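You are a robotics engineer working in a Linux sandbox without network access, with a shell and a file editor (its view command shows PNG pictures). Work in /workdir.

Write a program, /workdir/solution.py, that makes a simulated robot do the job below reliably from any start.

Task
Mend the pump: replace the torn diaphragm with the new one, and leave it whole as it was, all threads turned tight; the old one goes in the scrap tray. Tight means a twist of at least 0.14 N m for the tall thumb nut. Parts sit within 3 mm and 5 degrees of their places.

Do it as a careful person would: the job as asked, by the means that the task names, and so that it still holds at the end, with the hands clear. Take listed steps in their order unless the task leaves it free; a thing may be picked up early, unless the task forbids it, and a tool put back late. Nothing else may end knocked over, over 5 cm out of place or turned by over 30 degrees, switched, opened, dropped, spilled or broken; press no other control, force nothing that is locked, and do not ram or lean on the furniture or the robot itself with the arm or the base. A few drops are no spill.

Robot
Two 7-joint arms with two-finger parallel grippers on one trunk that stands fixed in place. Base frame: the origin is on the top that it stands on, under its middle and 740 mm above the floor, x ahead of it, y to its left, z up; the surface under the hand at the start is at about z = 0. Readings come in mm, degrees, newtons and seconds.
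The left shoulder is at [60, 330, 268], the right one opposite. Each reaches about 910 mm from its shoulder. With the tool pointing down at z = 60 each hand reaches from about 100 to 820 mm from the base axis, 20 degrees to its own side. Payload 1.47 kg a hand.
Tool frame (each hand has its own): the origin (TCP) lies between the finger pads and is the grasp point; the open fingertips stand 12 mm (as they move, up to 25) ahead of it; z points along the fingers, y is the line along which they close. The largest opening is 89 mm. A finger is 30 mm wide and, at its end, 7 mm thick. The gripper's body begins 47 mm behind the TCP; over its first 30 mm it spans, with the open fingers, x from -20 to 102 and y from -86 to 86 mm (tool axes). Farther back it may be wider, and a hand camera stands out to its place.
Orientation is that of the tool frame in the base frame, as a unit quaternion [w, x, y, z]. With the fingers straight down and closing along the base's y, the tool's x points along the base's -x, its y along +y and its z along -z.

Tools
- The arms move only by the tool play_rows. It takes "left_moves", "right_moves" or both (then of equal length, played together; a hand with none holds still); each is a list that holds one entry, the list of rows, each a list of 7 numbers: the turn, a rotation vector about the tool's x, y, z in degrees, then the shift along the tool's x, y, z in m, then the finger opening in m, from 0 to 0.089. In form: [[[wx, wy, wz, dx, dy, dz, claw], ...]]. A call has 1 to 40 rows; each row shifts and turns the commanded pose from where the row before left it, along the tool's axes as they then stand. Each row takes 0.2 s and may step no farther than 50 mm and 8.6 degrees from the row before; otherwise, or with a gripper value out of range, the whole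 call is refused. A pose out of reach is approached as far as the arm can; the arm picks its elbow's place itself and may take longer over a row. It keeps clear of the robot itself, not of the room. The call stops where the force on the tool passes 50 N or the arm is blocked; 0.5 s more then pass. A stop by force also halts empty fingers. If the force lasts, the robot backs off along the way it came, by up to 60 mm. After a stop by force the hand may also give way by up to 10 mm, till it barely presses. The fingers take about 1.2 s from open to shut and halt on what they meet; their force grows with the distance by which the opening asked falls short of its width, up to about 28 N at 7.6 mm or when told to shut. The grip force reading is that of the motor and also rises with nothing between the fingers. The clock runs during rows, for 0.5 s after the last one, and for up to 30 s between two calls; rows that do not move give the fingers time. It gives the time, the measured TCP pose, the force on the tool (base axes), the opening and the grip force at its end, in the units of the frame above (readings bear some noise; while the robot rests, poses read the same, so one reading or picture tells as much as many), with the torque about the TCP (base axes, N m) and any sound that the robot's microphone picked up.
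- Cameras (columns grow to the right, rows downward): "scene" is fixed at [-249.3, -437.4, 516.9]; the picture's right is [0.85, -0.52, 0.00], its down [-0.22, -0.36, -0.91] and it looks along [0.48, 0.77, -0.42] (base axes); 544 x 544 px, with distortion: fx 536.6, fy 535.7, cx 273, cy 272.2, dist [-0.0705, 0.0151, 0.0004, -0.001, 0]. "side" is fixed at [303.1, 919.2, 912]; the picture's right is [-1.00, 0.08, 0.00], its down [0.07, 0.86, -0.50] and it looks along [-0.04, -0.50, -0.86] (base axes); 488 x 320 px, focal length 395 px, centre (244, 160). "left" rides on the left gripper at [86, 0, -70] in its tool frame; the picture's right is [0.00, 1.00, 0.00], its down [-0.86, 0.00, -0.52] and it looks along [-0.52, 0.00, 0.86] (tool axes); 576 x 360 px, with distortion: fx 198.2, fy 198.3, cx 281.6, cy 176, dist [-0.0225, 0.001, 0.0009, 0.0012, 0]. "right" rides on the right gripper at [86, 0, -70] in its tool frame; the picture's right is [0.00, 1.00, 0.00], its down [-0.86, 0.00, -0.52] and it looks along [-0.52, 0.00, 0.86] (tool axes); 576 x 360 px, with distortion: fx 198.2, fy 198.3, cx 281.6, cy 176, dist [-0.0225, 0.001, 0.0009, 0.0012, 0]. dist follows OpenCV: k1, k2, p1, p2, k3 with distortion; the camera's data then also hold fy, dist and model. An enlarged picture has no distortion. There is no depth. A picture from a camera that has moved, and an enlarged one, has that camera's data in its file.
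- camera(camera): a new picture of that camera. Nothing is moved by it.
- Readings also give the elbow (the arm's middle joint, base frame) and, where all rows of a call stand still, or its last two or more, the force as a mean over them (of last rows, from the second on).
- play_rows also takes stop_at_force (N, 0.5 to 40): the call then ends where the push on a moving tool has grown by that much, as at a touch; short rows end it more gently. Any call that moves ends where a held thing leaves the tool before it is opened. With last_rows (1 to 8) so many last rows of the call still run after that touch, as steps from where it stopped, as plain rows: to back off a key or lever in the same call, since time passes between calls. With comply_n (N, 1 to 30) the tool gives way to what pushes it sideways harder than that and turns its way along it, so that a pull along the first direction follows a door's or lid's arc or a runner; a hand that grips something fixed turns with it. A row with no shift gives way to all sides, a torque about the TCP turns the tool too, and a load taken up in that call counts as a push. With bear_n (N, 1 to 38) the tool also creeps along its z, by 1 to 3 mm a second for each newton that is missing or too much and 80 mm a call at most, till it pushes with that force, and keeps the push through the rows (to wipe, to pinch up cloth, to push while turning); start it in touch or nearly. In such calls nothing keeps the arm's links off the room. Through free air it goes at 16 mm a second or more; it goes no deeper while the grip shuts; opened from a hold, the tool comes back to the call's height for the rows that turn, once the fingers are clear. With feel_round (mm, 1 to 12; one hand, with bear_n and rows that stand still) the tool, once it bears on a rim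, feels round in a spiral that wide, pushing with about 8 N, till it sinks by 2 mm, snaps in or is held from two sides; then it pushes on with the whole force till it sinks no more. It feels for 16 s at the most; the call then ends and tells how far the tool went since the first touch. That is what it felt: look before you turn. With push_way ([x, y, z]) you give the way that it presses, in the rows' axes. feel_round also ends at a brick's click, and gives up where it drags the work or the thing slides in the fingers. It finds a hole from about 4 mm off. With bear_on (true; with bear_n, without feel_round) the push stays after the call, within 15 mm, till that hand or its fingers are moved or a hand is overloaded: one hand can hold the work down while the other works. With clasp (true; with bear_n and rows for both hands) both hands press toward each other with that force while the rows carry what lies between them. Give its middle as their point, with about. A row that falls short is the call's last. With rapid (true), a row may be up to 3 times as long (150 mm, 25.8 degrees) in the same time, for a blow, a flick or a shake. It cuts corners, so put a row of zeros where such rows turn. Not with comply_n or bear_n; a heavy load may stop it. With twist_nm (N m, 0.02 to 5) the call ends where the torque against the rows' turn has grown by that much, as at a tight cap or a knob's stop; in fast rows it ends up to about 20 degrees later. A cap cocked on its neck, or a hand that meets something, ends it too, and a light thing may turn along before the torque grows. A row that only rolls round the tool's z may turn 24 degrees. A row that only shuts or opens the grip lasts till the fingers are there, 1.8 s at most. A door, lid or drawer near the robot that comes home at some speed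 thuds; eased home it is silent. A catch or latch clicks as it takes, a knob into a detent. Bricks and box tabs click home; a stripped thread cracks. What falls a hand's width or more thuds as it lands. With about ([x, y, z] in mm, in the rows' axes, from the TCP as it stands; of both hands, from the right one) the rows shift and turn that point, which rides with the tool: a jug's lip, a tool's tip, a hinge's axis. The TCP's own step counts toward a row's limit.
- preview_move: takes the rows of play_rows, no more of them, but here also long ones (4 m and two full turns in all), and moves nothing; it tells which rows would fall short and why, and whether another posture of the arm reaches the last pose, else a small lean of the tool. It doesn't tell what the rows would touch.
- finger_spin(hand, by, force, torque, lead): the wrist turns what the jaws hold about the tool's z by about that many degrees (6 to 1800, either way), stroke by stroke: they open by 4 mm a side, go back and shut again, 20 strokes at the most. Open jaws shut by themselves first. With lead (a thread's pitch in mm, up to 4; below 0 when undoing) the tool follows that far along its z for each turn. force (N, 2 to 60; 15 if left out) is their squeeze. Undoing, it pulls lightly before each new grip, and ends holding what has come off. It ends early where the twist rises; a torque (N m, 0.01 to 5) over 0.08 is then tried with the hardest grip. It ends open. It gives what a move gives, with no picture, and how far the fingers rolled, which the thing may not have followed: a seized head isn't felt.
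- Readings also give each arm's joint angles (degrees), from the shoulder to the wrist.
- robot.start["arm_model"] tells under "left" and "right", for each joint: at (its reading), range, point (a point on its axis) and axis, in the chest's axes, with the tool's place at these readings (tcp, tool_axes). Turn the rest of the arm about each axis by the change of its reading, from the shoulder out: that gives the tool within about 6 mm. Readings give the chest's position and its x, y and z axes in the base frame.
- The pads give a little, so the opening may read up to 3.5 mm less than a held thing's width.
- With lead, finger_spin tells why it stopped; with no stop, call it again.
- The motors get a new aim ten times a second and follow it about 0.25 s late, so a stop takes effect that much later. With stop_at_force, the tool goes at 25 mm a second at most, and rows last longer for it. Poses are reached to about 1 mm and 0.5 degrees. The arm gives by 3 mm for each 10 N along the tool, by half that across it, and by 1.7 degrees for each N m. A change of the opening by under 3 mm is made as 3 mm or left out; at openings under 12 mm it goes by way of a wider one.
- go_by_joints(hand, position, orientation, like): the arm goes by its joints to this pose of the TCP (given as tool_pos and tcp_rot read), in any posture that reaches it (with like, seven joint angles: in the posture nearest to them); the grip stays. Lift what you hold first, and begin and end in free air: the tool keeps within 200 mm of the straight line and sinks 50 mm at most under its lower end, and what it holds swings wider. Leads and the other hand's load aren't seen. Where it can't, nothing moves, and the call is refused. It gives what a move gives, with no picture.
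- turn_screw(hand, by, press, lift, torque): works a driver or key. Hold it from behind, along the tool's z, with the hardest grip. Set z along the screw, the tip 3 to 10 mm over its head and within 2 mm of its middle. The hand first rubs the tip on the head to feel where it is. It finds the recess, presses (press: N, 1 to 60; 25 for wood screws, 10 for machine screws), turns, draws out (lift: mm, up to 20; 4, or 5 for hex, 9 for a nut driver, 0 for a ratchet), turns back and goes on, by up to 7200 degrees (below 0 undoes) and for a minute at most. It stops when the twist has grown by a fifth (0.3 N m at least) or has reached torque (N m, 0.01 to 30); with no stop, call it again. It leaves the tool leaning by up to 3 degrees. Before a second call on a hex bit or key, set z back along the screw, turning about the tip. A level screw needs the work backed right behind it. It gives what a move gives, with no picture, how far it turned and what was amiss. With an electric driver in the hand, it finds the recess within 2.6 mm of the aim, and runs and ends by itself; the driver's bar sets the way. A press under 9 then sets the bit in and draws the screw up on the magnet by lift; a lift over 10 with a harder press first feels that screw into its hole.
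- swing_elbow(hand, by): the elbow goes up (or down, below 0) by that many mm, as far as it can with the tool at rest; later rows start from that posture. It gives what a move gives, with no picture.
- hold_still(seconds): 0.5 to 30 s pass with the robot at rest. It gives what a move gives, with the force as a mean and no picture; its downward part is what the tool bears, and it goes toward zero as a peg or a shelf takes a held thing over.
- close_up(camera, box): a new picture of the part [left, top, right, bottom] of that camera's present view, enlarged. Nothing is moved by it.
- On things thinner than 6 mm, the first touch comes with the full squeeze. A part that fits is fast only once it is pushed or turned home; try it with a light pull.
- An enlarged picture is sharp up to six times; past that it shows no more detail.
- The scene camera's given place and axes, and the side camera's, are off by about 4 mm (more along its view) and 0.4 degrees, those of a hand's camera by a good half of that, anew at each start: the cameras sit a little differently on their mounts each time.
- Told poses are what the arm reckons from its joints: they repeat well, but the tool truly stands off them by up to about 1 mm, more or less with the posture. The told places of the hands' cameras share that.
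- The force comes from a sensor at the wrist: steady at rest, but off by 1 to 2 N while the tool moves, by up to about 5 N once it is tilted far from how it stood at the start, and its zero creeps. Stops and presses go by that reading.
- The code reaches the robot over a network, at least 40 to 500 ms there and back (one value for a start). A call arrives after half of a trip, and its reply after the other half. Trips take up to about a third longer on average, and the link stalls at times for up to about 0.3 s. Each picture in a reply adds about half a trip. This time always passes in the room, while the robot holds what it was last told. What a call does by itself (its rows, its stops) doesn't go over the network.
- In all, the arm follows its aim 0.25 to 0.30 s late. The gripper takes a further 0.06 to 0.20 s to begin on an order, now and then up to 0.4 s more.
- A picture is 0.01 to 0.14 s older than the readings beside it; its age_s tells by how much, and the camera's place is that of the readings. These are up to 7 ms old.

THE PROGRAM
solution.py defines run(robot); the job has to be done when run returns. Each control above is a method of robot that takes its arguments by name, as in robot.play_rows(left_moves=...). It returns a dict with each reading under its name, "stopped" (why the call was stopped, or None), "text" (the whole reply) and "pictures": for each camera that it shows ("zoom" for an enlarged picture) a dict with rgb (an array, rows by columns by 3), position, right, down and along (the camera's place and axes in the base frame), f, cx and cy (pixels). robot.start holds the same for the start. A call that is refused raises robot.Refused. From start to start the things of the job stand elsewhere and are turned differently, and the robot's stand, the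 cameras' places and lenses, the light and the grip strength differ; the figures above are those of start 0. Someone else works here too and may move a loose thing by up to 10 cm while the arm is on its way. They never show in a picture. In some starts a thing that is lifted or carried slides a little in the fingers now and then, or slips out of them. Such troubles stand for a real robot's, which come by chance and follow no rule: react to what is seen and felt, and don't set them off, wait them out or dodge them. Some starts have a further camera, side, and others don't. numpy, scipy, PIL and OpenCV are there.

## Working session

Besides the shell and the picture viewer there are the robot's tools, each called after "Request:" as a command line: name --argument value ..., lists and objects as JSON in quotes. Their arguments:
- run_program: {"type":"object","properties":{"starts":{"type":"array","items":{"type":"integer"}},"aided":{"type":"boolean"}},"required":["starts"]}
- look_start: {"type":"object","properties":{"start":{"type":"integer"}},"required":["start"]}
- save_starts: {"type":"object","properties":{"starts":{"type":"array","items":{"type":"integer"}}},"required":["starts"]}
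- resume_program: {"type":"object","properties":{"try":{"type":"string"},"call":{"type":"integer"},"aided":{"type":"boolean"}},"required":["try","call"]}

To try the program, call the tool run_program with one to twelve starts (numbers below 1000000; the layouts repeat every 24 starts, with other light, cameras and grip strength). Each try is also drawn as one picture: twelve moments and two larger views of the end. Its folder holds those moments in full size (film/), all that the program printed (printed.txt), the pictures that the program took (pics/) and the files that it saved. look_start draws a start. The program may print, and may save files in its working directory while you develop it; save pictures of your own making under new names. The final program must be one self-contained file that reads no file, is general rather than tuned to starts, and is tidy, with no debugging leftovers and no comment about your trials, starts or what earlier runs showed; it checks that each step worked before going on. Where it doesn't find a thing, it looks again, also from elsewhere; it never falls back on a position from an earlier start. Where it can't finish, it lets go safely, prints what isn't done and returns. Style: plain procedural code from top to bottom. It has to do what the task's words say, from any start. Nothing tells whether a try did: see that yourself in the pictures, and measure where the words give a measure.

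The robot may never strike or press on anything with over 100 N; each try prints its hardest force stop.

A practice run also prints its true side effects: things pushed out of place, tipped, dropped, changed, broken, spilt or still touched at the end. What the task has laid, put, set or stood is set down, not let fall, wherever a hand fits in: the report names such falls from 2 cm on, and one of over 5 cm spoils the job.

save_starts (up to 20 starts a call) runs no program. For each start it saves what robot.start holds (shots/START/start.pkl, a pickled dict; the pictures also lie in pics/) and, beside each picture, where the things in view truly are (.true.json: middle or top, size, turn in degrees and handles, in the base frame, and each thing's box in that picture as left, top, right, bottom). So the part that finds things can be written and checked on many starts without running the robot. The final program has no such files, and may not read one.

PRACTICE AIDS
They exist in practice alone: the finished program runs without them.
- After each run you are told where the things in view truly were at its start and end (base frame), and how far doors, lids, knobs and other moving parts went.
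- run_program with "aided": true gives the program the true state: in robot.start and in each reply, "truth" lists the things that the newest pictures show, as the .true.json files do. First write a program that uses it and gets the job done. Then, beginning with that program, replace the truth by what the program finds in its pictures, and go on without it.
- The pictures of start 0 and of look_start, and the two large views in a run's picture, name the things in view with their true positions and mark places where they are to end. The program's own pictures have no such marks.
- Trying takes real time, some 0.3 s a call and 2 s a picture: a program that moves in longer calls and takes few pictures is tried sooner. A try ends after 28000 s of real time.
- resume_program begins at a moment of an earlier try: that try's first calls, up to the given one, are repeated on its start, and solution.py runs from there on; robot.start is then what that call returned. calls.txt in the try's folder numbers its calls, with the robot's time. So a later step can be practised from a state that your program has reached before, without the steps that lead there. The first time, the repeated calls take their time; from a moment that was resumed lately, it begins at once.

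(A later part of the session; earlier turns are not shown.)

```bash
cd /workdir && cat src/d_job.py src/z_debug.py
```

```text
# ---------------------------------------------------------------- finding the things

def photograph(bot, point=None, size=0, hiding=()):
    """A picture by the working hand's camera: all of its view, or the part within size of a point."""
    if point is None:
        pic = call(bot, "camera", camera=bot.hand)["pictures"][bot.hand]
    else:
        (place, axes), lens = measured(bot), bot.robot.start["pictures"][bot.hand]
        lens = dict(lens, position=place + axes @ CAMERA_AT, axes=CAMERA_AXES @ axes.T, mount=np.zeros(6))
        frame = np.array(lens["rgb"].shape[1::-1])
        zoom = np.clip(2 * size * lens["f"] / np.linalg.norm(point[:3] - lens["position"]) / frame[1], 1 / 6, 0.85)
        half = zoom * frame / 2
        middle = np.clip(project(lens, point[:3]), half, frame - half)
        pic = call(bot, "close_up", camera=bot.hand, box=[*map(float, middle - half), *map(float, middle + half)])
        pic = pic["pictures"]["zoom"]
    return prepare(pic, bot.mount[bot.hand], max(reading(bot, "gripper_width"), 0), bot.tint.get(bot.hand), hiding)


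def take_hand(bot, hand):
    bot.hand = hand
    bot.aim, bot.opening = measured(bot), float(np.clip(reading(bot, "gripper_width"), 0, 89))


def survey(bot):
    """Raise the hand where it stands and look all round."""
    pose = here(bot)
    pose[2] = 470
    move(bot, pose, 40)
    side, outward, views = (1 if bot.hand == "left" else -1), polar(bot, pose)[0], []
    for roll in np.sign(polar_here(bot)[3]) * np.array([135, 45, -45, -135]):
        like = [-side * outward, *reading(bot, "joint angles")[1:6] * [1, 0, 1, 0, 1], side * roll]
        by_joints(bot, pose[:3], tool_axes([*pose[:3], outward + roll, 0]), like)
        views.append(photograph(bot))
    bot.tint[bot.hand] = np.median([view["table"][1:3] for view in views], 0)
    bot.views += views


def stand_aside(bot):
    """Stretch the arm up over its base, out of the other's way."""
    outward = polar(bot, here(bot))[0]
    like = [outward * (-1 if bot.hand == "left" else 1), -10, 0, 30, 0, 70, 0]
    if not by_joints(bot, [*(BASES[bot.hand] + 292 * unit(outward)), 990], tool_axes([0, 0, 0, outward, -90]), like):
        raise Unfinished(f"the {bot.hand} arm finds no way aside")


def pump_shape(bot):
    return PUMP + [s for name, seat in bot.fitted.items() for s in shifted(SHAPES[name], *seat)]


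def set_pump(bot, pose):
    bot.at["pump"] = pose
    for name, seat in bot.fitted.items():
        bot.at[name] = np.array([*to_base(pose, seat), pose[3]])


def spot_in_views(bot, solids, step, turn):
    """The likeliest place of a shape on the table in the wide views, and its score."""
    yaws = np.arange(0, 360, turn)
    poses, scores = search(bot.views, solids, np.array([*bot.table[:2], 0, 0]), 780, step, yaws, edges=False)
    scores[side_gap(TABLE[0], to_local(bot.table, poses[..., :3])) > 0] = -1
    return best_of(poses, scores)


def find_things(bot):
    """Note where the large things stand. Gives the names of those that the views don't show clearly."""
    bot.table, _ = best_of(*search(bot.views, TABLE, np.array([50, 0, 0, 0]), 500, 10, np.arange(0, 180, 1.5)))
    missing = []
    for name, solids, step, least in (("pump", pump_shape(bot), 10, 0.2), ("tray", TRAY, 10, 0.25),
                                      ("board", BOARD + shifted(NEW, 0, 0, 18), 7, 0.2), ("leaflet", LEAFLET, 14, 0.33)):
        pose, score = spot_in_views(bot, solids, step, 8)
        if name == "leaflet":
            pose, score = best_of(*search(bot.views, solids, pose, 60, 4, pose[3] + np.arange(-12, 13, 1.5)))
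        if score > least or name != "leaflet":
            bot.at[name] = pose
        if score < least:
            missing.append(name)
    set_pump(bot, bot.at["pump"])
    bot.at["new diaphragm"] = bot.at["board"] + [0, 0, 18, 0]
    return missing


def viewpoints(bot, point, heights=(150, 200, 110)):
    """Hand poses from which the camera looks down on a point, with a price for the poorer ones."""
    goals, prices = [], []
    for (rank, height), back, yaw in itertools.product(enumerate(heights), (40, 0, -60), range(0, 360, 20)):
        goals.append([*(point[:2] - back * unit(yaw)), point[2] + height, yaw, 0])
        prices.append(25 * rank + 0.4 * abs(back - 40))
    return np.array(goals), np.array(prices)


def view_from_above(bot, point, heights=(150, 200, 110), shun=None):
    """Bring the camera over a point; with shun, at a yaw well away from those."""
    goals, prices = viewpoints(bot, point, heights)
    if shun:
        prices = prices + 3 * np.maximum(100 - np.abs(wrap(goals[:, 3, None] - shun)).min(1), 0)
    return approach(bot, goals, prices=prices) is not None


def pump_top(bot):
    return to_base(bot.at["pump"], [0, 0, 130])


def look_for_pump(bot, span=110, turn=40):
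    """Find the pump near where it was, from above and if need be from other sides."""
    yaws = []
    for _ in range(4):
        view_from_above(bot, pump_top(bot), (190, 140, 240), yaws)
        yaws.append(here(bot)[3])
        pose, score = locate([photograph(bot, pump_top(bot), 150)], pump_shape(bot), bot.at["pump"], span, turn)
        if score > 0.3:
            return set_pump(bot, pose)
        span, turn = 160, 180
    raise Unfinished("the pump isn't found")


def check_pump(bot, hiding=()):
    """Measure the pump's place anew from where the hand is. False if it isn't seen where it was."""
    bot.picture = photograph(bot, pump_top(bot) + [0, 0, 15], 75, hiding)
    pose, _, share = refine([bot.picture], pump_shape(bot), bot.at["pump"], (1.5, 1.5, 0.5, 0.7))
    if share > 0.55:
        set_pump(bot, pose)
    return share > 0.55


def calibrate(bot):
    """Work out how the camera sits on the hand, from views of the pump at several yaws."""
    pics, yaws = [], []
    for height in (190, 120, 120, 120):
        if pics:
            view_from_above(bot, pump_top(bot), (height, height + 50), yaws[1:] or yaws)
        pics.append(photograph(bot, pump_top(bot), 80))
        bot.views.append(photograph(bot))
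        yaws.append(here(bot)[3])
    pose, mount, share = refine(pics, pump_shape(bot), bot.at["pump"], mount_slack=2.5)
    pose, mount, share = refine([dict(pic, mount=mount) for pic in pics], pump_shape(bot), pose, mount_slack=2.5)
    if share < 0.55:
        raise Unfinished("the pump doesn't look as it should")
    bot.mount[bot.hand] = mount
    set_pump(bot, pose)


def on_seat(bot, name, rise=0):
    """Whether the last picture of the pump shows a part in its place, or that much over it."""
    part = PARTS[name]
    seat = np.array([*to_base(bot.at["pump"], np.add(part.seat, [0, 0, rise])), bot.at["pump"][3]])
    pose, score = locate([bot.picture], part.shape, seat, 6, 0 if part.yaws is None else 5)
    return score > 0.5 and np.linalg.norm(pose[:2] - seat[:2]) < 2.2 and abs(wrap(pose[3] - seat[3])) < 4


def see_part(bot, name, size, span):
    """Look for a loose part near where it was, from where the hand is."""
    part, guess = PARTS[name], bot.at[name]
    pic = photograph(bot, guess[:3] + [0, 0, 10], size)
    pose, score = locate([pic], part.shape, guess, span, 0 if part.yaws is None else 20 if span < 30 else 180)
    others = [bot.at[other][:2] for other in PARTS if other != name and other in bot.at and other not in bot.fitted]
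    if score < 0.45 or any(np.linalg.norm(pose[:2] - other) < 15 for other in others):
        return False
    bot.at[name] = pose
    return True


def look_for_part(bot, name):
    """Find a loose part that isn't where it was, from several sides."""
    yaws = []
    for size in (130, 200, 260, 260):
        view_from_above(bot, bot.at[name][:3], (170, 220, 120), yaws)
        yaws.append(here(bot)[3])
        if see_part(bot, name, size, size):
            return
    raise Unfinished(f"the {name} isn't found")


# ---------------------------------------------------------------- handling the parts

def holding(bot):
    if bot.held and reading(bot, "gripper_width") < 0.6 * PARTS[bot.held].width:
        bot.at[bot.held] = np.array([*here(bot)[:2], 0, here(bot)[3]])
        bot.astray.add(bot.held)
        bot.held = None
    return bot.held is not None


def grips(bot, name):
    """The hand poses that grip a part where it is."""
    part, pose = PARTS[name], bot.at[name]
    point = pose[:3] + [0, 0, part.grip]
    yaws = part.pump_yaws if name in bot.fitted else part.yaws
    return rolled(bot, point) if yaws is None else [np.array([*point, pose[3] + yaw, 0]) for yaw in yaws]


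def seat_grips(bot, name, yaws):
    part, pump = PARTS[name], bot.at["pump"]
    return np.array([[*to_base(pump, np.add(part.seat, [0, 0, part.grip])), pump[3] + yaw, 0] for yaw in yaws])


def pump_names(bot):
    return ["pump", *bot.fitted]


def reach_for(bot, name, goals_of, hover, prices=0):
    """Go over a part and look at it once more from there. Gives the hand's pose for the grip."""
    for _ in range(5):
        if name in bot.astray:
            look_for_part(bot, name)
            bot.astray.discard(name)
        skip = pump_names(bot) if name in bot.fitted else [name, "board", "tray"]
        goal = approach(bot, goals_of(), hover, skip, prices)
        if goal is None:
            raise Unfinished(f"the hand can't get at the {name}")
        before = bot.at[name]
        if check_pump(bot) if name in bot.fitted else see_part(bot, name, 65, 12):
            turn = wrap(bot.at[name][3] - before[3])
            return goal + [*(bot.at[name] - before)[:2], 0, turn, 0]
        if name in bot.fitted:
            look_for_pump(bot)
        else:
            bot.astray.add(name)
    raise Unfinished(f"the {name} isn't seen clearly enough to take it")


def grasp(bot, name):
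    """Shut the jaws on a part. Gives the hand's pose there."""
    part, prices = PARTS[name], 0
    if part.yaws is not None and name not in bot.fitted:
        there = seat_grips(bot, name, part.yaws)
        prices = 8 * np.maximum(20 - clearance(bot, there, pump_names(bot)), 0) \
            + 8 * np.maximum(np.abs(polar(bot, there)[:, 3]) - 120, 0)
    for _ in range(4):
        set_jaws(bot, part.opening)
        hover = 40 if name in NUTS and name in bot.fitted else 70 if name in bot.fitted else 55
        goal = reach_for(bot, name, lambda: grips(bot, name), hover, prices)
        move(bot, above(goal, max(hover - 15, 35)))
        if lower(bot, goal, 5) < goal[2] + 2.5:
            set_jaws(bot, 0)
            if abs(reading(bot, "gripper_width") - part.width) < 3:
                return goal
            set_jaws(bot, part.opening)
        move(bot, above(goal, hover))
    raise Unfinished(f"the jaws get no hold on the {name}")


def lift(bot, name, goal):
    """Lift a gripped part straight up till it is clear."""
    bot.held, bot.held_yaw = name, goal[3] - bot.at[name][3]
    height = STUD_TOP + 14 - bot.at[name][2] if name in bot.fitted else 30
    bot.fitted.pop(name, None)
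    move(bot, above(goal, height), 10)
    return holding(bot)


def free_spots(bot, name):
    """Hand poses that set a part down on the bare table near the pump, and their prices."""
    part, pump = PARTS[name], bot.at["pump"]
    reach = max(np.hypot(s.x, s.y) + s.radius for s in part.shape)
    grid = level_grid(pump, 40, 12, 0)
    bare = np.max([paint_map([view], "table", grid) for view in bot.views], 0)
    bare = cv2.erode(cv2.blur(np.float32(bare), (2, 2)), np.ones((2 * int(reach / 12) + 3,) * 2))
    room = np.minimum(gap(TRUNK, grid + [0, 0, 5]), -side_gap(TABLE[0], to_local(bot.table, grid)) - 30)
    for other, pose in bot.at.items():
        if other != name:
            room = np.minimum(room, np.min([side_gap(s, to_local(pose, grid)) for s in SHAPES[other]], 0))
    distance = np.linalg.norm(grid[..., :2] - BASES[bot.hand], axis=-1)
    price = np.linalg.norm(grid - pump[:3], axis=-1) + 200 * np.maximum(0.6 - bare, 0) \
        + 2 * np.maximum(reach + 60 - room, 0) + 1.5 * np.maximum(290 - distance, 0)
    price[(room < reach + 32) | (distance < 230) | (distance > 600)] = np.inf
    best = [k for k in np.argsort(price, axis=None)[:240:2] if price.flat[k] < np.inf]
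    goals = [pose for k in best for pose in rolled(bot, grid.reshape(-1, 3)[k] + [0, 0, part.grip])[2:-2:2]]
    return np.array(goals), np.repeat(price.flat[best], len(ROLLS[2:-2:2]))


def let_go(bot, rise):
    """Open the jaws on a part that stands, note where that is, and rise."""
    name, pose = bot.held, here(bot)
    set_jaws(bot, PARTS[name].opening)
    bot.held = None
    move(bot, above(pose, rise), 15)
    return pose


def set_down(bot, goal):
    """Lower the held part till it stands, near the goal's height, and leave it there."""
    name = bot.held
    move(bot, above(goal, 20))
    if holding(bot):
        lower(bot, above(goal, -4))
    if not holding(bot):
        return False
    pose = let_go(bot, 55)
    bot.at[name] = np.array([*pose[:2], goal[2] - PARTS[name].grip, pose[3] - bot.held_yaw])
    if not see_part(bot, name, 65, 12):
        bot.astray.add(name)
    return name not in bot.astray


def park(bot, spots=None):
    """Put the held part on the table."""
    goals, prices = spots or free_spots(bot, bot.held)
    goal = approach(bot, goals, 30, prices=prices)
    if goal is None and holding(bot):
        raise Unfinished(f"there is no place to put the {bot.held}")
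    return holding(bot) and set_down(bot, goal)


def held_pose(bot, pic):
    """How the held part sits in the jaws: its pose against the hand's, and whether that is clearly seen."""
    part, hand = PARTS[bot.held], here(bot)
    hand[:3] = reading(bot, "tool_pos")
    slack = (0.2, 0.2, 3, 0) if part.yaws is None else (2, 2, 3, 2)
    fits = [refine([pic], part.shape, np.array([*hand[:2], hand[2] - part.grip - slide, hand[3] - bot.held_yaw]), slack)
            for slide in (0, 4, 8, 12)]
    pose, _, share = max(fits, key=lambda fit: fit[2])
    return pose - hand[:4], share > 0.5


def load_outline(bot):
    """Points round the held part, as it hides what lies behind it."""
    hand, part = here(bot), PARTS[bot.held]
    rim = part.shape[0]._replace(radius=max(s.radius for s in part.shape) + 2)
    return [np.vstack([outline(rim, z - part.grip, 8)[0] for z in (-4, part.shape[-1].high)]) + hand[:3]]


def insert(bot, name, rise=0):
    """Put the held part in its place on the pump, or that much over it, feeling for the studs if it lands on them."""
    part = PARTS[name]
    seat_height = part.seat[2] + rise
    hover = STUD_TOP + 20 - part.seat[2]
    for _ in range(3):
        yaws = part.pump_yaws if part.yaws is None else [bot.held_yaw]
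        goal = approach(bot, above(seat_grips(bot, name, yaws), rise), hover - rise, pump_names(bot))
        if not holding(bot) or goal is None:
            return False
        yaw = goal[3] - bot.at["pump"][3]
        if check_pump(bot, load_outline(bot)):
            break
        look_for_pump(bot)
    else:
        return False
    goal = above(seat_grips(bot, name, [yaw])[0], rise)
    if "diaphragm" not in name:
        offset, clear = held_pose(bot, photograph(bot, here(bot)[:3] - [0, 0, 20], 60 if part.yaws else 30))
        if clear:
            goal[:3] -= offset[:3] + [0, 0, part.grip]
            goal[3] -= wrap(offset[3] + bot.held_yaw)
    move(bot, above(goal, STUD_TOP + 12 - seat_height), 8)
    for force in (4, 8, 12):
        short = lower(bot, above(goal, -3), force) - goal[2] if holding(bot) else np.inf
        if holding(bot) and abs(short + seat_height - STUD_TOP) < 3.5:
            play(bot, [[0] * 7] * 2, bear_n=5 if name in NUTS else 8, feel_round=4)
            bot.aim = measured(bot)
            goal[[0, 1, 3]] = here(bot)[[0, 1, 3]]
            short = here(bot)[2] - goal[2]
        if not holding(bot) or short < 3.5:
            break
    if holding(bot) and short >= 3.5:
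        move(bot, above(goal, hover - rise), 10)
        return False
    if holding(bot):
        let_go(bot, 45 if name in NUTS else 70)
    bot.fitted[name] = (*part.seat[:2], seat_height)
    set_pump(bot, bot.at["pump"])
    return True


# ---------------------------------------------------------------- the thumb nuts

LOOSE = 6
TURN_GRIP = 39.5


def turning_grips(bot, name):
    return rolled(bot, bot.at[name][:3] + [0, 0, TURN_GRIP])


def straddle(bot, name, direction):
    """Set the open jaws about a nut's head, wound back for a stroke. Gives the angle that a stroke may turn."""
    set_jaws(bot, 32)
    for _ in range(3):
        goal = reach_for(bot, name, lambda: turning_grips(bot, name), 30)
        move(bot, above(goal, 18))
        if lower(bot, goal, 5) < goal[2] + 2:
            break
        move(bot, above(goal, 30))
    else:
        raise Unfinished(f"the jaws don't get round the {name}")
    free = {}
    for way in (-1, 1):
        poses = goal + np.outer(way * np.arange(8, 300, 8), [0, 0, 0, 1, 0])
        rolls = polar_here(bot)[3] + poses[:, 3] - goal[3]
        clear = np.cumprod((clearance(bot, poses, pump_names(bot)) > -12) & (np.abs(rolls) < 150)).sum()
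        reached = rows_in_reach(bot, rows_through(bot, poses[:clear])) if clear else 0
        free[way] = 8 * (reached if reached == clear else max(reached - 1, 0))
    stroke = min(free[-1] + free[1], 240)
    if stroke < 16:
        raise Unfinished(f"there is no room to turn the {name}")
    back = np.clip(stroke / 2 + direction * polar_here(bot)[3], stroke - free[direction], free[-direction])
    play(bot, roll_rows(-direction * back, 32))
    return stroke


def roll_rows(angle, opening, rise=0, step=24):
    """Rows that turn the hand anticlockwise as seen from above while it rises."""
    count = max(int(np.ceil(abs(angle) / step)), 1)
    turns, rises = (np.diff(np.linspace(0, total, count + 1).round(1)) for total in (angle, rise))
    return [[0, 0, -turn, 0, 0, -up / 1000, opening / 1000] for turn, up in zip(turns.tolist(), rises.tolist())]


def stroke_rows(angle):
    """Grip a nut, turn it along its thread of 1 mm pitch, let go and turn back."""
    return [[0] * 7, *roll_rows(angle, 0, angle / 360), [0] * 6 + [0.032], *roll_rows(-angle, 32)]


def remove_nut(bot, name):
    turns = LOOSE + 0.6
    for _ in range(5):
        stroke = straddle(bot, name, 1)
        count = int(np.ceil(360 * turns / stroke))
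        for k in range(count):
            rows = stroke_rows(stroke)
            play(bot, rows if k < count - 1 else rows[:len(rows) // 2 + 1])
        move(bot, above(here(bot), 26))
        bot.fitted[name] = np.add(PARTS[name].seat, [0, 0, LOOSE])
        set_pump(bot, bot.at["pump"])
        spots = free_spots(bot, name)
        goal = grasp(bot, name)
        if lower(bot, above(goal, 9), 5) > goal[2] + 7:
            return lift(bot, name, goal) and park(bot, spots)
        move(bot, goal, 4)
        set_jaws(bot, 32)
        move(bot, above(goal, 40))
        bot.fitted[name] = np.add(PARTS[name].seat, [0, 0, 2])
        set_pump(bot, bot.at["pump"])
        turns = 2.5
    raise Unfinished(f"the {name} doesn't come off its stud")


def tighten(bot):
    """Turn a seated nut on slowly till the jaws nearly slip. Gives the twist that was reached, in N m."""
    for wanted in (0.2, 0.17, 0.15):
        start = here(bot)
        stopped = play(bot, [[0] * 7, *roll_rows(-min(bot.stroke, 48), 0, step=2)], twist_nm=wanted)
        bot.opening = 0
        set_jaws(bot, 32)
        move(bot, start)
        if stopped and "torque" in stopped:
            return wanted
    return 0


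def fasten_nut(bot, name):
    """Run a nut down its stud and turn it tight."""
    bot.stroke = straddle(bot, name, -1)
    start, turned = here(bot), 0
    while turned < 360 * (LOOSE + 5):
        stopped = play(bot, stroke_rows(-bot.stroke), twist_nm=0.1)
        turned += bot.stroke
        start[2] = max(start[2] - bot.stroke / 360, PARTS[name].seat[2] + TURN_GRIP)
        if stopped:
            bot.opening = 0
            set_jaws(bot, 32)
            play(bot, roll_rows((start[3] - here(bot)[3] + 20) % 360 - 20, 32))
        if stopped or abs(here(bot)[2] - start[2]) > 0.3:
            move(bot, start)
        if stopped and tighten(bot):
            break
    move(bot, above(start, 50))
    bot.fitted[name] = PARTS[name].seat
    set_pump(bot, bot.at["pump"])
    return turned < 360 * (LOOSE + 5) and check_pump(bot) and on_seat(bot, name)


# ---------------------------------------------------------------- the job

def get_ready(bot):
    """Find the things, pick the arm that is nearer to the pump and put the other out of the way."""
    for hand in BASES:
        take_hand(bot, hand)
        survey(bot)
    missing = find_things(bot)
    near, far = sorted(BASES, key=lambda hand: np.linalg.norm(BASES[hand] - bot.at["pump"][:2]))
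    take_hand(bot, far)
    stand_aside(bot)
    take_hand(bot, near)
    look_for_pump(bot)
    calibrate(bot)


def take_off(bot, name):
    if name in NUTS:
        remove_nut(bot, name)
    else:
        spots = free_spots(bot, name)
        if lift(bot, name, grasp(bot, name)):
            park(bot, spots)
    if name in bot.astray:
        look_for_part(bot, name)
        bot.astray.discard(name)


def tray_goals(bot):
    places = [to_base(bot.at["tray"], [x, y, 4 + PARTS["torn diaphragm"].grip])
              for x, y in ((0, 0), (-18, -10), (-18, 10), (18, -10), (18, 10))]
    goals = np.array([pose for place in places for lean in (0, 6, 12, 18) for pose in rolled(bot, place, lean)])
    return goals, 2 * np.linalg.norm(goals[:, :3] - places[0], axis=1) + 10 * goals[:, 4]


def scrap(bot, name):
    for _ in range(5):
        if not lift(bot, name, grasp(bot, name)):
            continue
        for _ in range(3):
            goals, prices = tray_goals(bot)
            goal = approach(bot, goals, 55, ["tray"], prices)
            if goal is None or not holding(bot):
                break
            before = bot.at["tray"]
            pose, score = locate([photograph(bot, hiding=load_outline(bot))], TRAY, before, 130, 90)
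            if score > 0.25:
                bot.at["tray"] = pose
                if np.linalg.norm(pose[:2] - before[:2]) < 12:
                    if set_down(bot, goal):
                        return
                    break
        if holding(bot):
            raise Unfinished("the hand can't get at the scrap tray")
    raise Unfinished(f"the {name} doesn't stay in the jaws")


def put_on(bot, name):
    rise = LOOSE if name in NUTS else 0
    for _ in range(6):
        if lift(bot, name, grasp(bot, name)) and insert(bot, name, rise):
            if not check_pump(bot):
                look_for_pump(bot)
                check_pump(bot)
            if on_seat(bot, name, rise):
                bot.astray.discard(name)
                if name in NUTS and not fasten_nut(bot, name):
                    raise Unfinished(f"the {name} doesn't turn tight")
                return
            del bot.fitted[name]
            bot.at[name][2] = 0
            bot.astray.add(name)
        elif holding(bot):
            park(bot)
    raise Unfinished(f"the {name} doesn't go into its place")


def leave_off(bot):
    """Put down what the hand holds and take the hand clear."""
    if holding(bot):
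        try:
            park(bot)
        except Unfinished:
            lower(bot, above(here(bot), -here(bot)[2]))
            let_go(bot, 55)
    if "pump" in bot.at:
        view_from_above(bot, pump_top(bot), (200, 150))


def run(robot):
    bot = SimpleNamespace(robot=robot, reply=robot.start, views=[], tint={}, at={}, held=None, astray=set(),
                          mount={hand: np.zeros(6) for hand in BASES},
                          fitted={name: part.seat for name, part in PARTS.items() if name != "new diaphragm"})
    steps = [*[(take_off, name, "take off") for name in (*NUTS, "pump head", "valve plate")],
             (scrap, "torn diaphragm", "scrap"),
             *[(put_on, name, "fit") for name in ("new diaphragm", "valve plate", "pump head", *NUTS)]]
    try:
        get_ready(bot)
        while steps:
            steps[0][0](bot, steps[0][1])
            steps.pop(0)
        print("The pump is mended and the torn diaphragm lies in the scrap tray.")
    except (Unfinished, robot.Refused) as reason:
        print(f"Stopped: {reason}. Not done:", ", ".join(f"{verb} the {name}" for _, name, verb in steps))
    leave_off(bot)


# ==== debug wrappers (development only)
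import time as _t, traceback as _tb, pickle as _pk
np.set_printoptions(suppress=True, precision=2, linewidth=200)
_B = {}
def _log(*a):
    with open('log.txt', 'a') as f: print(f"{_B['bot'].reply['time']:6.1f}" if 'bot' in _B else '', '  ' * _B.get('d', 0), *a, file=f)
def _short(x):
    if isinstance(x, np.ndarray): return str(x.round(2)) if x.size < 8 else f'<{x.shape}>'
    if isinstance(x, (float, np.floating)): return f'{x:.2f}'
    if isinstance(x, tuple) and len(x) < 4: return '(' + ', '.join(_short(y) for y in x) + ')'
    if isinstance(x, (str, int, bool, np.bool_, np.integer, type(None))): return str(x)[:170]
    return '.'
def _wrap(name, enter=False):
    f = globals()[name]
    def g(*a, **k):
        if a and isinstance(a[0], SimpleNamespace): _B['bot'] = a[0]
        if enter: _log('>', name, *[_short(x) for x in a[1:] if _short(x) != '.'])
        _B['d'] = _B.get('d', 0) + 1; t = _t.process_time()
        try: r = f(*a, **k)
        finally: _B['d'] -= 1
        if not (name == 'refine' and _B.get('inloc')): _log(name, *[_short(x) for x in a[1:] if _short(x) != '.' and not enter], '->', _short(r if name != 'refine' or 'mount_slack' in k else r[::2]), f'cpu{_t.process_time() - t:.1f}' if _t.process_time() - t > 1 else '')
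        return r
    globals()[name] = g
_locate0 = locate
def locate(*a):
    _B['inloc'] = True
    try: return _locate0(*a)
    finally: _B['inloc'] = False
for _n in ('get_ready', 'take_off', 'scrap', 'put_on', 'look_for_part', 'look_for_pump', 'fasten_nut', 'insert', 'grasp'): _wrap(_n, True)
for _n in ('locate', 'refine', 'approach', 'lower', 'straddle', 'tighten', 'on_seat', 'held_pose', 'spot_in_views', 'by_joints', 'set_down', 'lift'): _wrap(_n)
_call0 = call
def call(bot, tool, **k):
    _B['bot'] = bot; _B['n'] = _B.get('n', 0) + 1
    r = _call0(bot, tool, **k)
    if tool == 'preview_move' and 'short' in r['text']: _log('PREVIEW', len(k[bot.hand + '_moves'][0]), r['text'][r['text'].find('row'):][:110].replace('\n', ' '))
    if r.get('stopped'): _log('STOP', r['stopped'][11:90], reading(bot, 'tool_pos'), 'F', reading(bot, 'ft_force'), 'T', reading(bot, 'torque')[2], 'w', reading(bot, 'gripper_width'))
    if 'heard' in r['text']: _log('HEARD', r['text'][r['text'].find('heard'):][:40].replace('\n', ' '))
    if tool in ('close_up', 'camera'):
        tr = [(t['name'][:9], t['centre'], t['yaw'], t['tilt']) for t in r.get('truth', []) if 'centre' in t]
        new = [t for t in tr if t not in _B.setdefault('tr', [])]; _B['tr'] += new
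        _log('pic call', _B['n'], 'at', reading(bot, 'tool_pos'), 'roll %.0f' % polar_here(bot)[3], 'J', reading(bot, 'joint angles')[[0, 2, 6]], *(['TRUTH', new] if new else []))
    return r
_run0 = run
def run(robot):
    try: _run0(robot)
    except Exception: _log(_tb.format_exc()); raise
    _log('END cpu', round(_t.process_time()))
```

```bash
cd /workdir && cat src/b_vision.py
```

```text
# ---------------------------------------------------------------- seeing

CAMERA_AT = np.array([86, 0, -70])
CAMERA_AXES = np.array([[0, 1, 0], [-0.856, 0, -0.517], [-0.517, 0, 0.856]])

# Brightness, redness, blueness and busyness as logarithms against the table's: (mean, spread).
PAINTS = {
    "table": ((0, 0, 0, 0), (0.25, 0.04, 0.04, 9)),
    "dark": ((-0.85, -0.04, 0.11, 1), (0.35, 0.06, 0.07, 9)),
    "case": ((-0.15, -0.05, 0.09, 1), (0.3, 0.04, 0.05, 9)),
    "metal": ((0.2, -0.05, 0.1, 1), (0.35, 0.04, 0.045, 9)),
    "blue": ((-0.7, -0.27, 0.38, 1), (0.3, 0.1, 0.11, 9)),
    "red": ((-0.35, 0.87, 0, 1), (0.35, 0.25, 0.1, 9)),
    "brass": ((0.1, 0.1, -0.6, 1), (0.45, 0.12, 0.25, 9)),
    "wood": ((0.22, 0.05, -0.14, 1), (0.18, 0.04, 0.06, 9)),
    "worn": ((-0.3, 0.08, -0.03, 1), (0.3, 0.05, 0.06, 9)),
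    "plain": ((0, 0, 0, -0.1), (9, 9, 9, 0.6)),
    "print": ((0.23, -0.03, 0.06, 1.5), (0.4, 0.06, 0.07, 0.55)),
}


def project(pic, points, mount=None):
    """Pixels of base-frame points. The mount is the camera's error: a shift and a turn in its own axes."""
    mount = pic["mount"] if mount is None else mount
    seen = (points - pic["position"]) @ pic["axes"].T - mount[:3]
    seen = seen - np.cross(np.radians(mount[3:]), seen)
    depth = np.maximum(seen[..., 2], 1e-3)
    x, y = np.clip(seen[..., 0] / depth, -2.5, 2.5), np.clip(seen[..., 1] / depth, -2.5, 2.5)
    if pic.get("dist") is not None:
        k1, k2, p1, p2, k3 = pic["dist"]
        r2 = x * x + y * y
        gain = 1 + r2 * (k1 + r2 * (k2 + r2 * k3))
        x, y = x * gain + 2 * p1 * x * y + p2 * (r2 + 2 * x * x), y * gain + 2 * p2 * x * y + p1 * (r2 + 2 * y * y)
    return np.stack([pic["f"] * x + pic["cx"], pic.get("fy", pic["f"]) * y + pic["cy"]], -1)


def sample(image, pixels):
    return cv2.remap(image, pixels.astype(np.float32), None, cv2.INTER_LINEAR)


def level_grid(centre, reach, step, height):
    offsets = step * np.arange(-reach, reach + 1)
    x, y = np.meshgrid(centre[0] + offsets, centre[1] + offsets, indexing="ij")
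    return np.stack([x, y, np.full(x.shape, height)], -1)


def hand_outline(opening):
    """Corners of the hand's convex pieces in the tool frame."""
    inner, tip = opening / 2, 24.5 - 12.5 * (opening / 89) ** 2.5
    pieces = [[(x, y, z) for x in (-38, 42) for y in (-64, 64) for z in (-68, -72)]]
    for side in (-1, 1):
        for section in ([(inner, tip), (inner + 8, tip), (inner, tip - 45), (inner + 8, tip - 45)],
                        [(inner, tip - 19), (inner + 17, tip - 19), (inner, tip - 62), (inner + 19, tip - 62)],
                        [(inner, tip - 50), (inner + 26, tip - 45), (8, -72), (inner + 45, -72)]):
            pieces.append([(x, side * y, z) for x in (-17, 18) for y, z in section])
    return [np.array(piece, float) for piece in pieces]


def prepare(pic, mount, opening, tint=None, hiding=()):
    """A hand camera's picture with the hand masked out and its colours taken against the table's.

    The tint is the table's redness and blueness in this camera, where already known.
    """
    pic = dict(pic, mount=mount, position=np.array(pic["position"], float),
               axes=np.array([pic["right"], pic["down"], pic["along"]], float))
    own = [(piece - CAMERA_AT) @ CAMERA_AXES.T @ pic["axes"] + pic["position"] for piece in hand_outline(opening)]
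    pic["clear"] = np.ones(pic["rgb"].shape[:2], np.float32)
    for piece in [*own, *hiding]:
        cv2.fillConvexPoly(pic["clear"], cv2.convexHull(project(pic, piece).astype(np.int32)), 0)
    pic["log"] = np.log(pic["rgb"].astype(np.float32) + 8)
    smooth = cv2.GaussianBlur(pic["log"], (0, 0), 0.7)
    bright = smooth.mean(-1)
    busy = np.log(cv2.GaussianBlur(np.abs(bright - cv2.GaussianBlur(bright, (0, 0), 2)), (0, 0), 4) + 0.004)
    colour = np.dstack([bright, smooth[..., 0] - smooth[..., 1], smooth[..., 2] - smooth[..., 1], busy])
    pixels = project(pic, level_grid((150, 0), 70, 8, 0)[30:110])
    table = sample(colour, pixels)[sample(pic["clear"], pixels) > 0.99]
    if len(table) < 2000:
        table = colour[pic["clear"] > 0][::20]
    pic["table"] = np.median(table, 0)
    if tint is not None:
        alike = np.abs(table[:, 1:3] - tint).max(1) < 0.05
        pic["table"][1:3] = tint
        if alike.mean() > 0.04:
            pic["table"] = np.median(table[alike], 0)
    pic["colour"] = colour - pic["table"]
    return pic


def patches(solids, spacing):
    """Points on the top faces of a shape and on the table round it, as (point, paint)."""
    found = []
    for s in solids:
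        reach = int((max(s.half_x, s.half_y) + s.radius) / spacing) + 1
        points = level_grid((s.x, s.y), reach, spacing, s.high).reshape(-1, 3)
        keep = side_gap(s, points) < -min(2, min(s.half_x, s.half_y) / 2 + s.radius / 2)
        for other in solids[solids.index(s) + 1:]:
            keep &= (side_gap(other, points) > 1) | (other.high < s.high)
        found += [(point, s.paint) for point in points[keep] if s.paint]
    return found


def rims(solids, spacing):
    """Points on the sharp edges of a shape that no other piece covers, with their normals' bearings."""
    pairs = [outline(s, height, spacing) for s in solids if s.sharp for height in {s.low, s.high}]
    points, normals = np.vstack([p for p, _ in pairs]), np.concatenate([n for _, n in pairs])
    bare = gap(solids, points + np.column_stack([unit(normals), np.full(len(points), 0.5)])) > 0
    return points[bare], normals[bare]


def in_sight(solids, pose, points, eye):
    toward = to_local(pose, eye) - points
    toward /= np.linalg.norm(toward, axis=1, keepdims=True)
    return gap(solids, points[:, None] + np.geomspace(1.5, 120, 30)[:, None] * toward[:, None]).min(1) > -0.15


def paint_map(pics, paint, grid):
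    """How well the pictures show a paint at the points of a grid, from -1 to 1."""
    mean, spread = PAINTS[paint]
    total, count = 0, 0
    for pic in pics:
        pixels = project(pic, grid)
        clear = sample(pic["clear"], pixels) > 0.99
        miss = (((sample(pic["colour"], pixels) - np.float32(mean)) / np.float32(spread)) ** 2).sum(-1)
        total, count = total + clear * (1.4 * np.exp(-miss / 4) - 0.4), count + clear
    return total / np.maximum(count, min(len(pics), 2))


def edge_maps(pics, grid, step):
    """The cosine and the sine of twice the bearing of the edges that show on a grid."""
    maps = 0
    for pic in pics:
        pixels = project(pic, grid)
        blur = 0.5 * step * pic["f"] / np.linalg.norm(grid.mean((0, 1)) - pic["position"])
        view = cv2.GaussianBlur(sample(cv2.GaussianBlur(pic["log"], (0, 0), blur), pixels), (0, 0), 0.6)
        dx, dy = np.gradient(view, axis=(0, 1))
        clear = cv2.erode(sample(pic["clear"], pixels), np.ones((5, 5))) > 0.99
        strength = (dx * dx + dy * dy).sum(-1) + 0.004
        maps = maps + np.array([(dx * dx - dy * dy).sum(-1), 2 * (dx * dy).sum(-1)]) * clear / strength
    return maps / len(pics)


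def search(pics, solids, guess, span, step, yaws, edges=True):
    """Scores of a shape on a grid of places round a guess, with the best yaw at each."""
    size = max(np.hypot(abs(s.x) + s.half_x, abs(s.y) + s.half_y) + s.radius for s in solids)
    marks = patches(solids, max(size / 14, 2.5))
    if guess[2] + solids[0].low < 2:
        margin = 8 + 0.1 * size
        rim = solids[0]._replace(radius=max(s.radius for s in solids) + margin) if solids[0].radius else \
            solids[0]._replace(half_x=solids[0].half_x + margin, half_y=solids[0].half_y + margin)
        marks += [(point, "table") for point in outline(rim, 0, size / 4)[0]]
    pad, reach = int(1.2 * size / step + 12 / step) + 2, int(span / step)
    grids = {}

    def grid(height):
        return grids.setdefault(height, level_grid(guess, reach + pad, step, guess[2] + height))

    names = sorted({(paint, point[2]) for point, paint in marks})
    maps = [paint_map(pics, paint, grid(height)) for paint, height in names]
    points = np.array([point for point, _ in marks])
    layer = np.array([names.index((paint, point[2])) for point, paint in marks])
    paints = [paint for _, paint in marks]
    weight = np.array([paints.count(paint) ** -0.7 for paint in paints])
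    weight /= weight.sum()
    normals = np.zeros(0)
    if edges:
        rim, normals = rims(solids, max(size / 20, 2.5))
        shown = np.any([in_sight(solids, guess, rim, pic["position"]) for pic in pics], 0) if np.ptp(yaws) < 45 \
            else gap(solids, rim + [0, 0, 2]) > 0.5
        rim, normals = rim[shown], normals[shown]
        heights, index = np.unique(rim[:, 2], return_inverse=True)
        layer = np.concatenate([layer, len(maps) + 2 * index, len(maps) + 2 * index + 1])
        maps += [m for height in heights for m in edge_maps(pics, grid(height), step)]
        points = np.vstack([points, rim, rim])
    windows = np.lib.stride_tricks.sliding_window_view(np.float32(maps), (2 * reach + 1,) * 2, axis=(1, 2))
    scores, yaws = [], np.unique(yaws)
    for yaw in yaws:
        i, j = np.round(points @ spin(yaw).T / step).astype(int).T[:2] + pad
        weights = np.concatenate([weight, *(unit(2 * (normals + yaw)).T / max(len(normals), 1))])
        scores.append(np.tensordot(np.float32(weights), windows[layer, i, j], 1) / (1 + edges))
    places = level_grid(guess, reach, step, guess[2])
    return np.dstack([places, yaws[np.argmax(scores, 0)]]), np.max(scores, 0)


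def best_of(poses, scores):
    return poses.reshape(-1, 4)[scores.argmax()], scores.max()


def match_edges(pic, solids, pose, reach):
    """For the shape's edges in sight: the points, their normals in the picture and the edges found along them."""
    points, normals = rims(solids, 2)
    tangents = np.column_stack([unit(normals + 90), 0 * normals])
    for s in solids:
        if s.sharp and 0 < s.radius < 20:
            facing = bearing(to_local(pose, pic["position"])[:2] - [s.x, s.y])
            for side, z in itertools.product((-90, 90), np.arange(s.low + 2, s.high - 1, 3)):
                points = np.vstack([points, [*([s.x, s.y] + s.radius * unit(facing + side)), z]])
                tangents = np.vstack([tangents, [0, 0, 1]])
    shown = in_sight(solids, pose, points, pic["position"])
    points, tangents = points[shown], tangents[shown]
    pixels = project(pic, to_base(pose, points))
    along = project(pic, to_base(pose, points + tangents)) - pixels
    across = along[:, ::-1] * [1, -1] / np.maximum(np.linalg.norm(along, axis=1, keepdims=True), 1e-9)
    scale = pic["f"] / np.maximum((to_base(pose, points) - pic["position"]) @ pic["axes"][2], 1)
    offsets = np.linspace(-1, 1, 33) * np.maximum(reach * scale, 2.5)[:, None]
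    line = pixels[:, None] + offsets[..., None] * across[:, None]
    smooth = cv2.GaussianBlur(np.sqrt(np.float32(pic["rgb"])), (0, 0), 1)
    slope = np.linalg.norm(sample(smooth, line + across[:, None]) - sample(smooth, line - across[:, None]), axis=-1)
    peaks = (slope[:, 1:-1] >= slope[:, :-2]) & (slope[:, 1:-1] > slope[:, 2:])
    pick = (slope[:, 1:-1] * peaks * (1 - 0.6 * np.linspace(-1, 1, 33)[1:-1] ** 2)).argmax(1) + 1
    rows = np.arange(len(points))
    clear = sample(pic["clear"], line).min(1) > 0.99
    strength = np.minimum(slope[rows, pick] * peaks[rows, pick - 1], 1.5) / 1.5
    return points[clear], (across / scale[:, None])[clear], line[rows, pick][clear], strength[clear]


def refine(pics, solids, pose, slack=(9, 9, 0.5, 9), mount_slack=0):
    """Fit a shape to the edges in the pictures: its pose, the camera's mount and the share of edges that fit."""
    first = np.concatenate([pose, pics[0]["mount"]])
    slack = np.concatenate([slack, mount_slack * np.repeat([1, 0.1], 3)])
    free, values = slack > 0, first.copy()

    def misses(values):
        return [((project(pic, to_base(values[:4], points), values[4:]) - found) * across).sum(1)
                for pic, (points, across, found, _) in zip(pics, matches)]

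    def costs(part):
        values[free] = part
        miss = np.concatenate(misses(values)) / (0.2 * reach)
        fit = np.sign(miss) * np.sqrt(np.log1p(miss ** 2)) * strength * 3 / reach / np.sqrt(len(miss) / len(pics) / 9)
        return np.concatenate([fit, (part - first[free]) / slack[free]])

    for reach in (3, 2.5, 2, 1.5, 1.2):
        matches = [match_edges(dict(pic, mount=values[4:]), solids, values[:4], reach) for pic in pics]
        strength = np.concatenate([match[3] for match in matches])
        if len(strength) < 12:
            return pose, first[4:], 0
        values[free] = least_squares(costs, values[free], max_nfev=12).x
    good = (np.abs(np.concatenate(misses(values))) < 0.6) & (strength > 0.2)
    return values[:4], values[4:], good.mean()


def locate(pics, solids, guess, span, turn):
    """Look for a shape within a span and a turn of a guess: its pose and a score from about 0 to 0.8."""
    size = max(abs(s.x) + s.half_x + s.radius for s in solids)
    step = np.clip(size / 25, 1.5, 3)
    pose, _ = best_of(*search(pics, solids, guess, span, step, guess[3] + np.arange(-turn, turn + 1, 5)))
    pose, score = best_of(*search(pics, solids, pose, 2 * step, 1, pose[3] + np.arange(-6, 7, 1.5) * (turn > 0)))
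    return refine(pics, solids, pose, (3, 3, 0.5, 3 * (turn > 0)))[0], score
```

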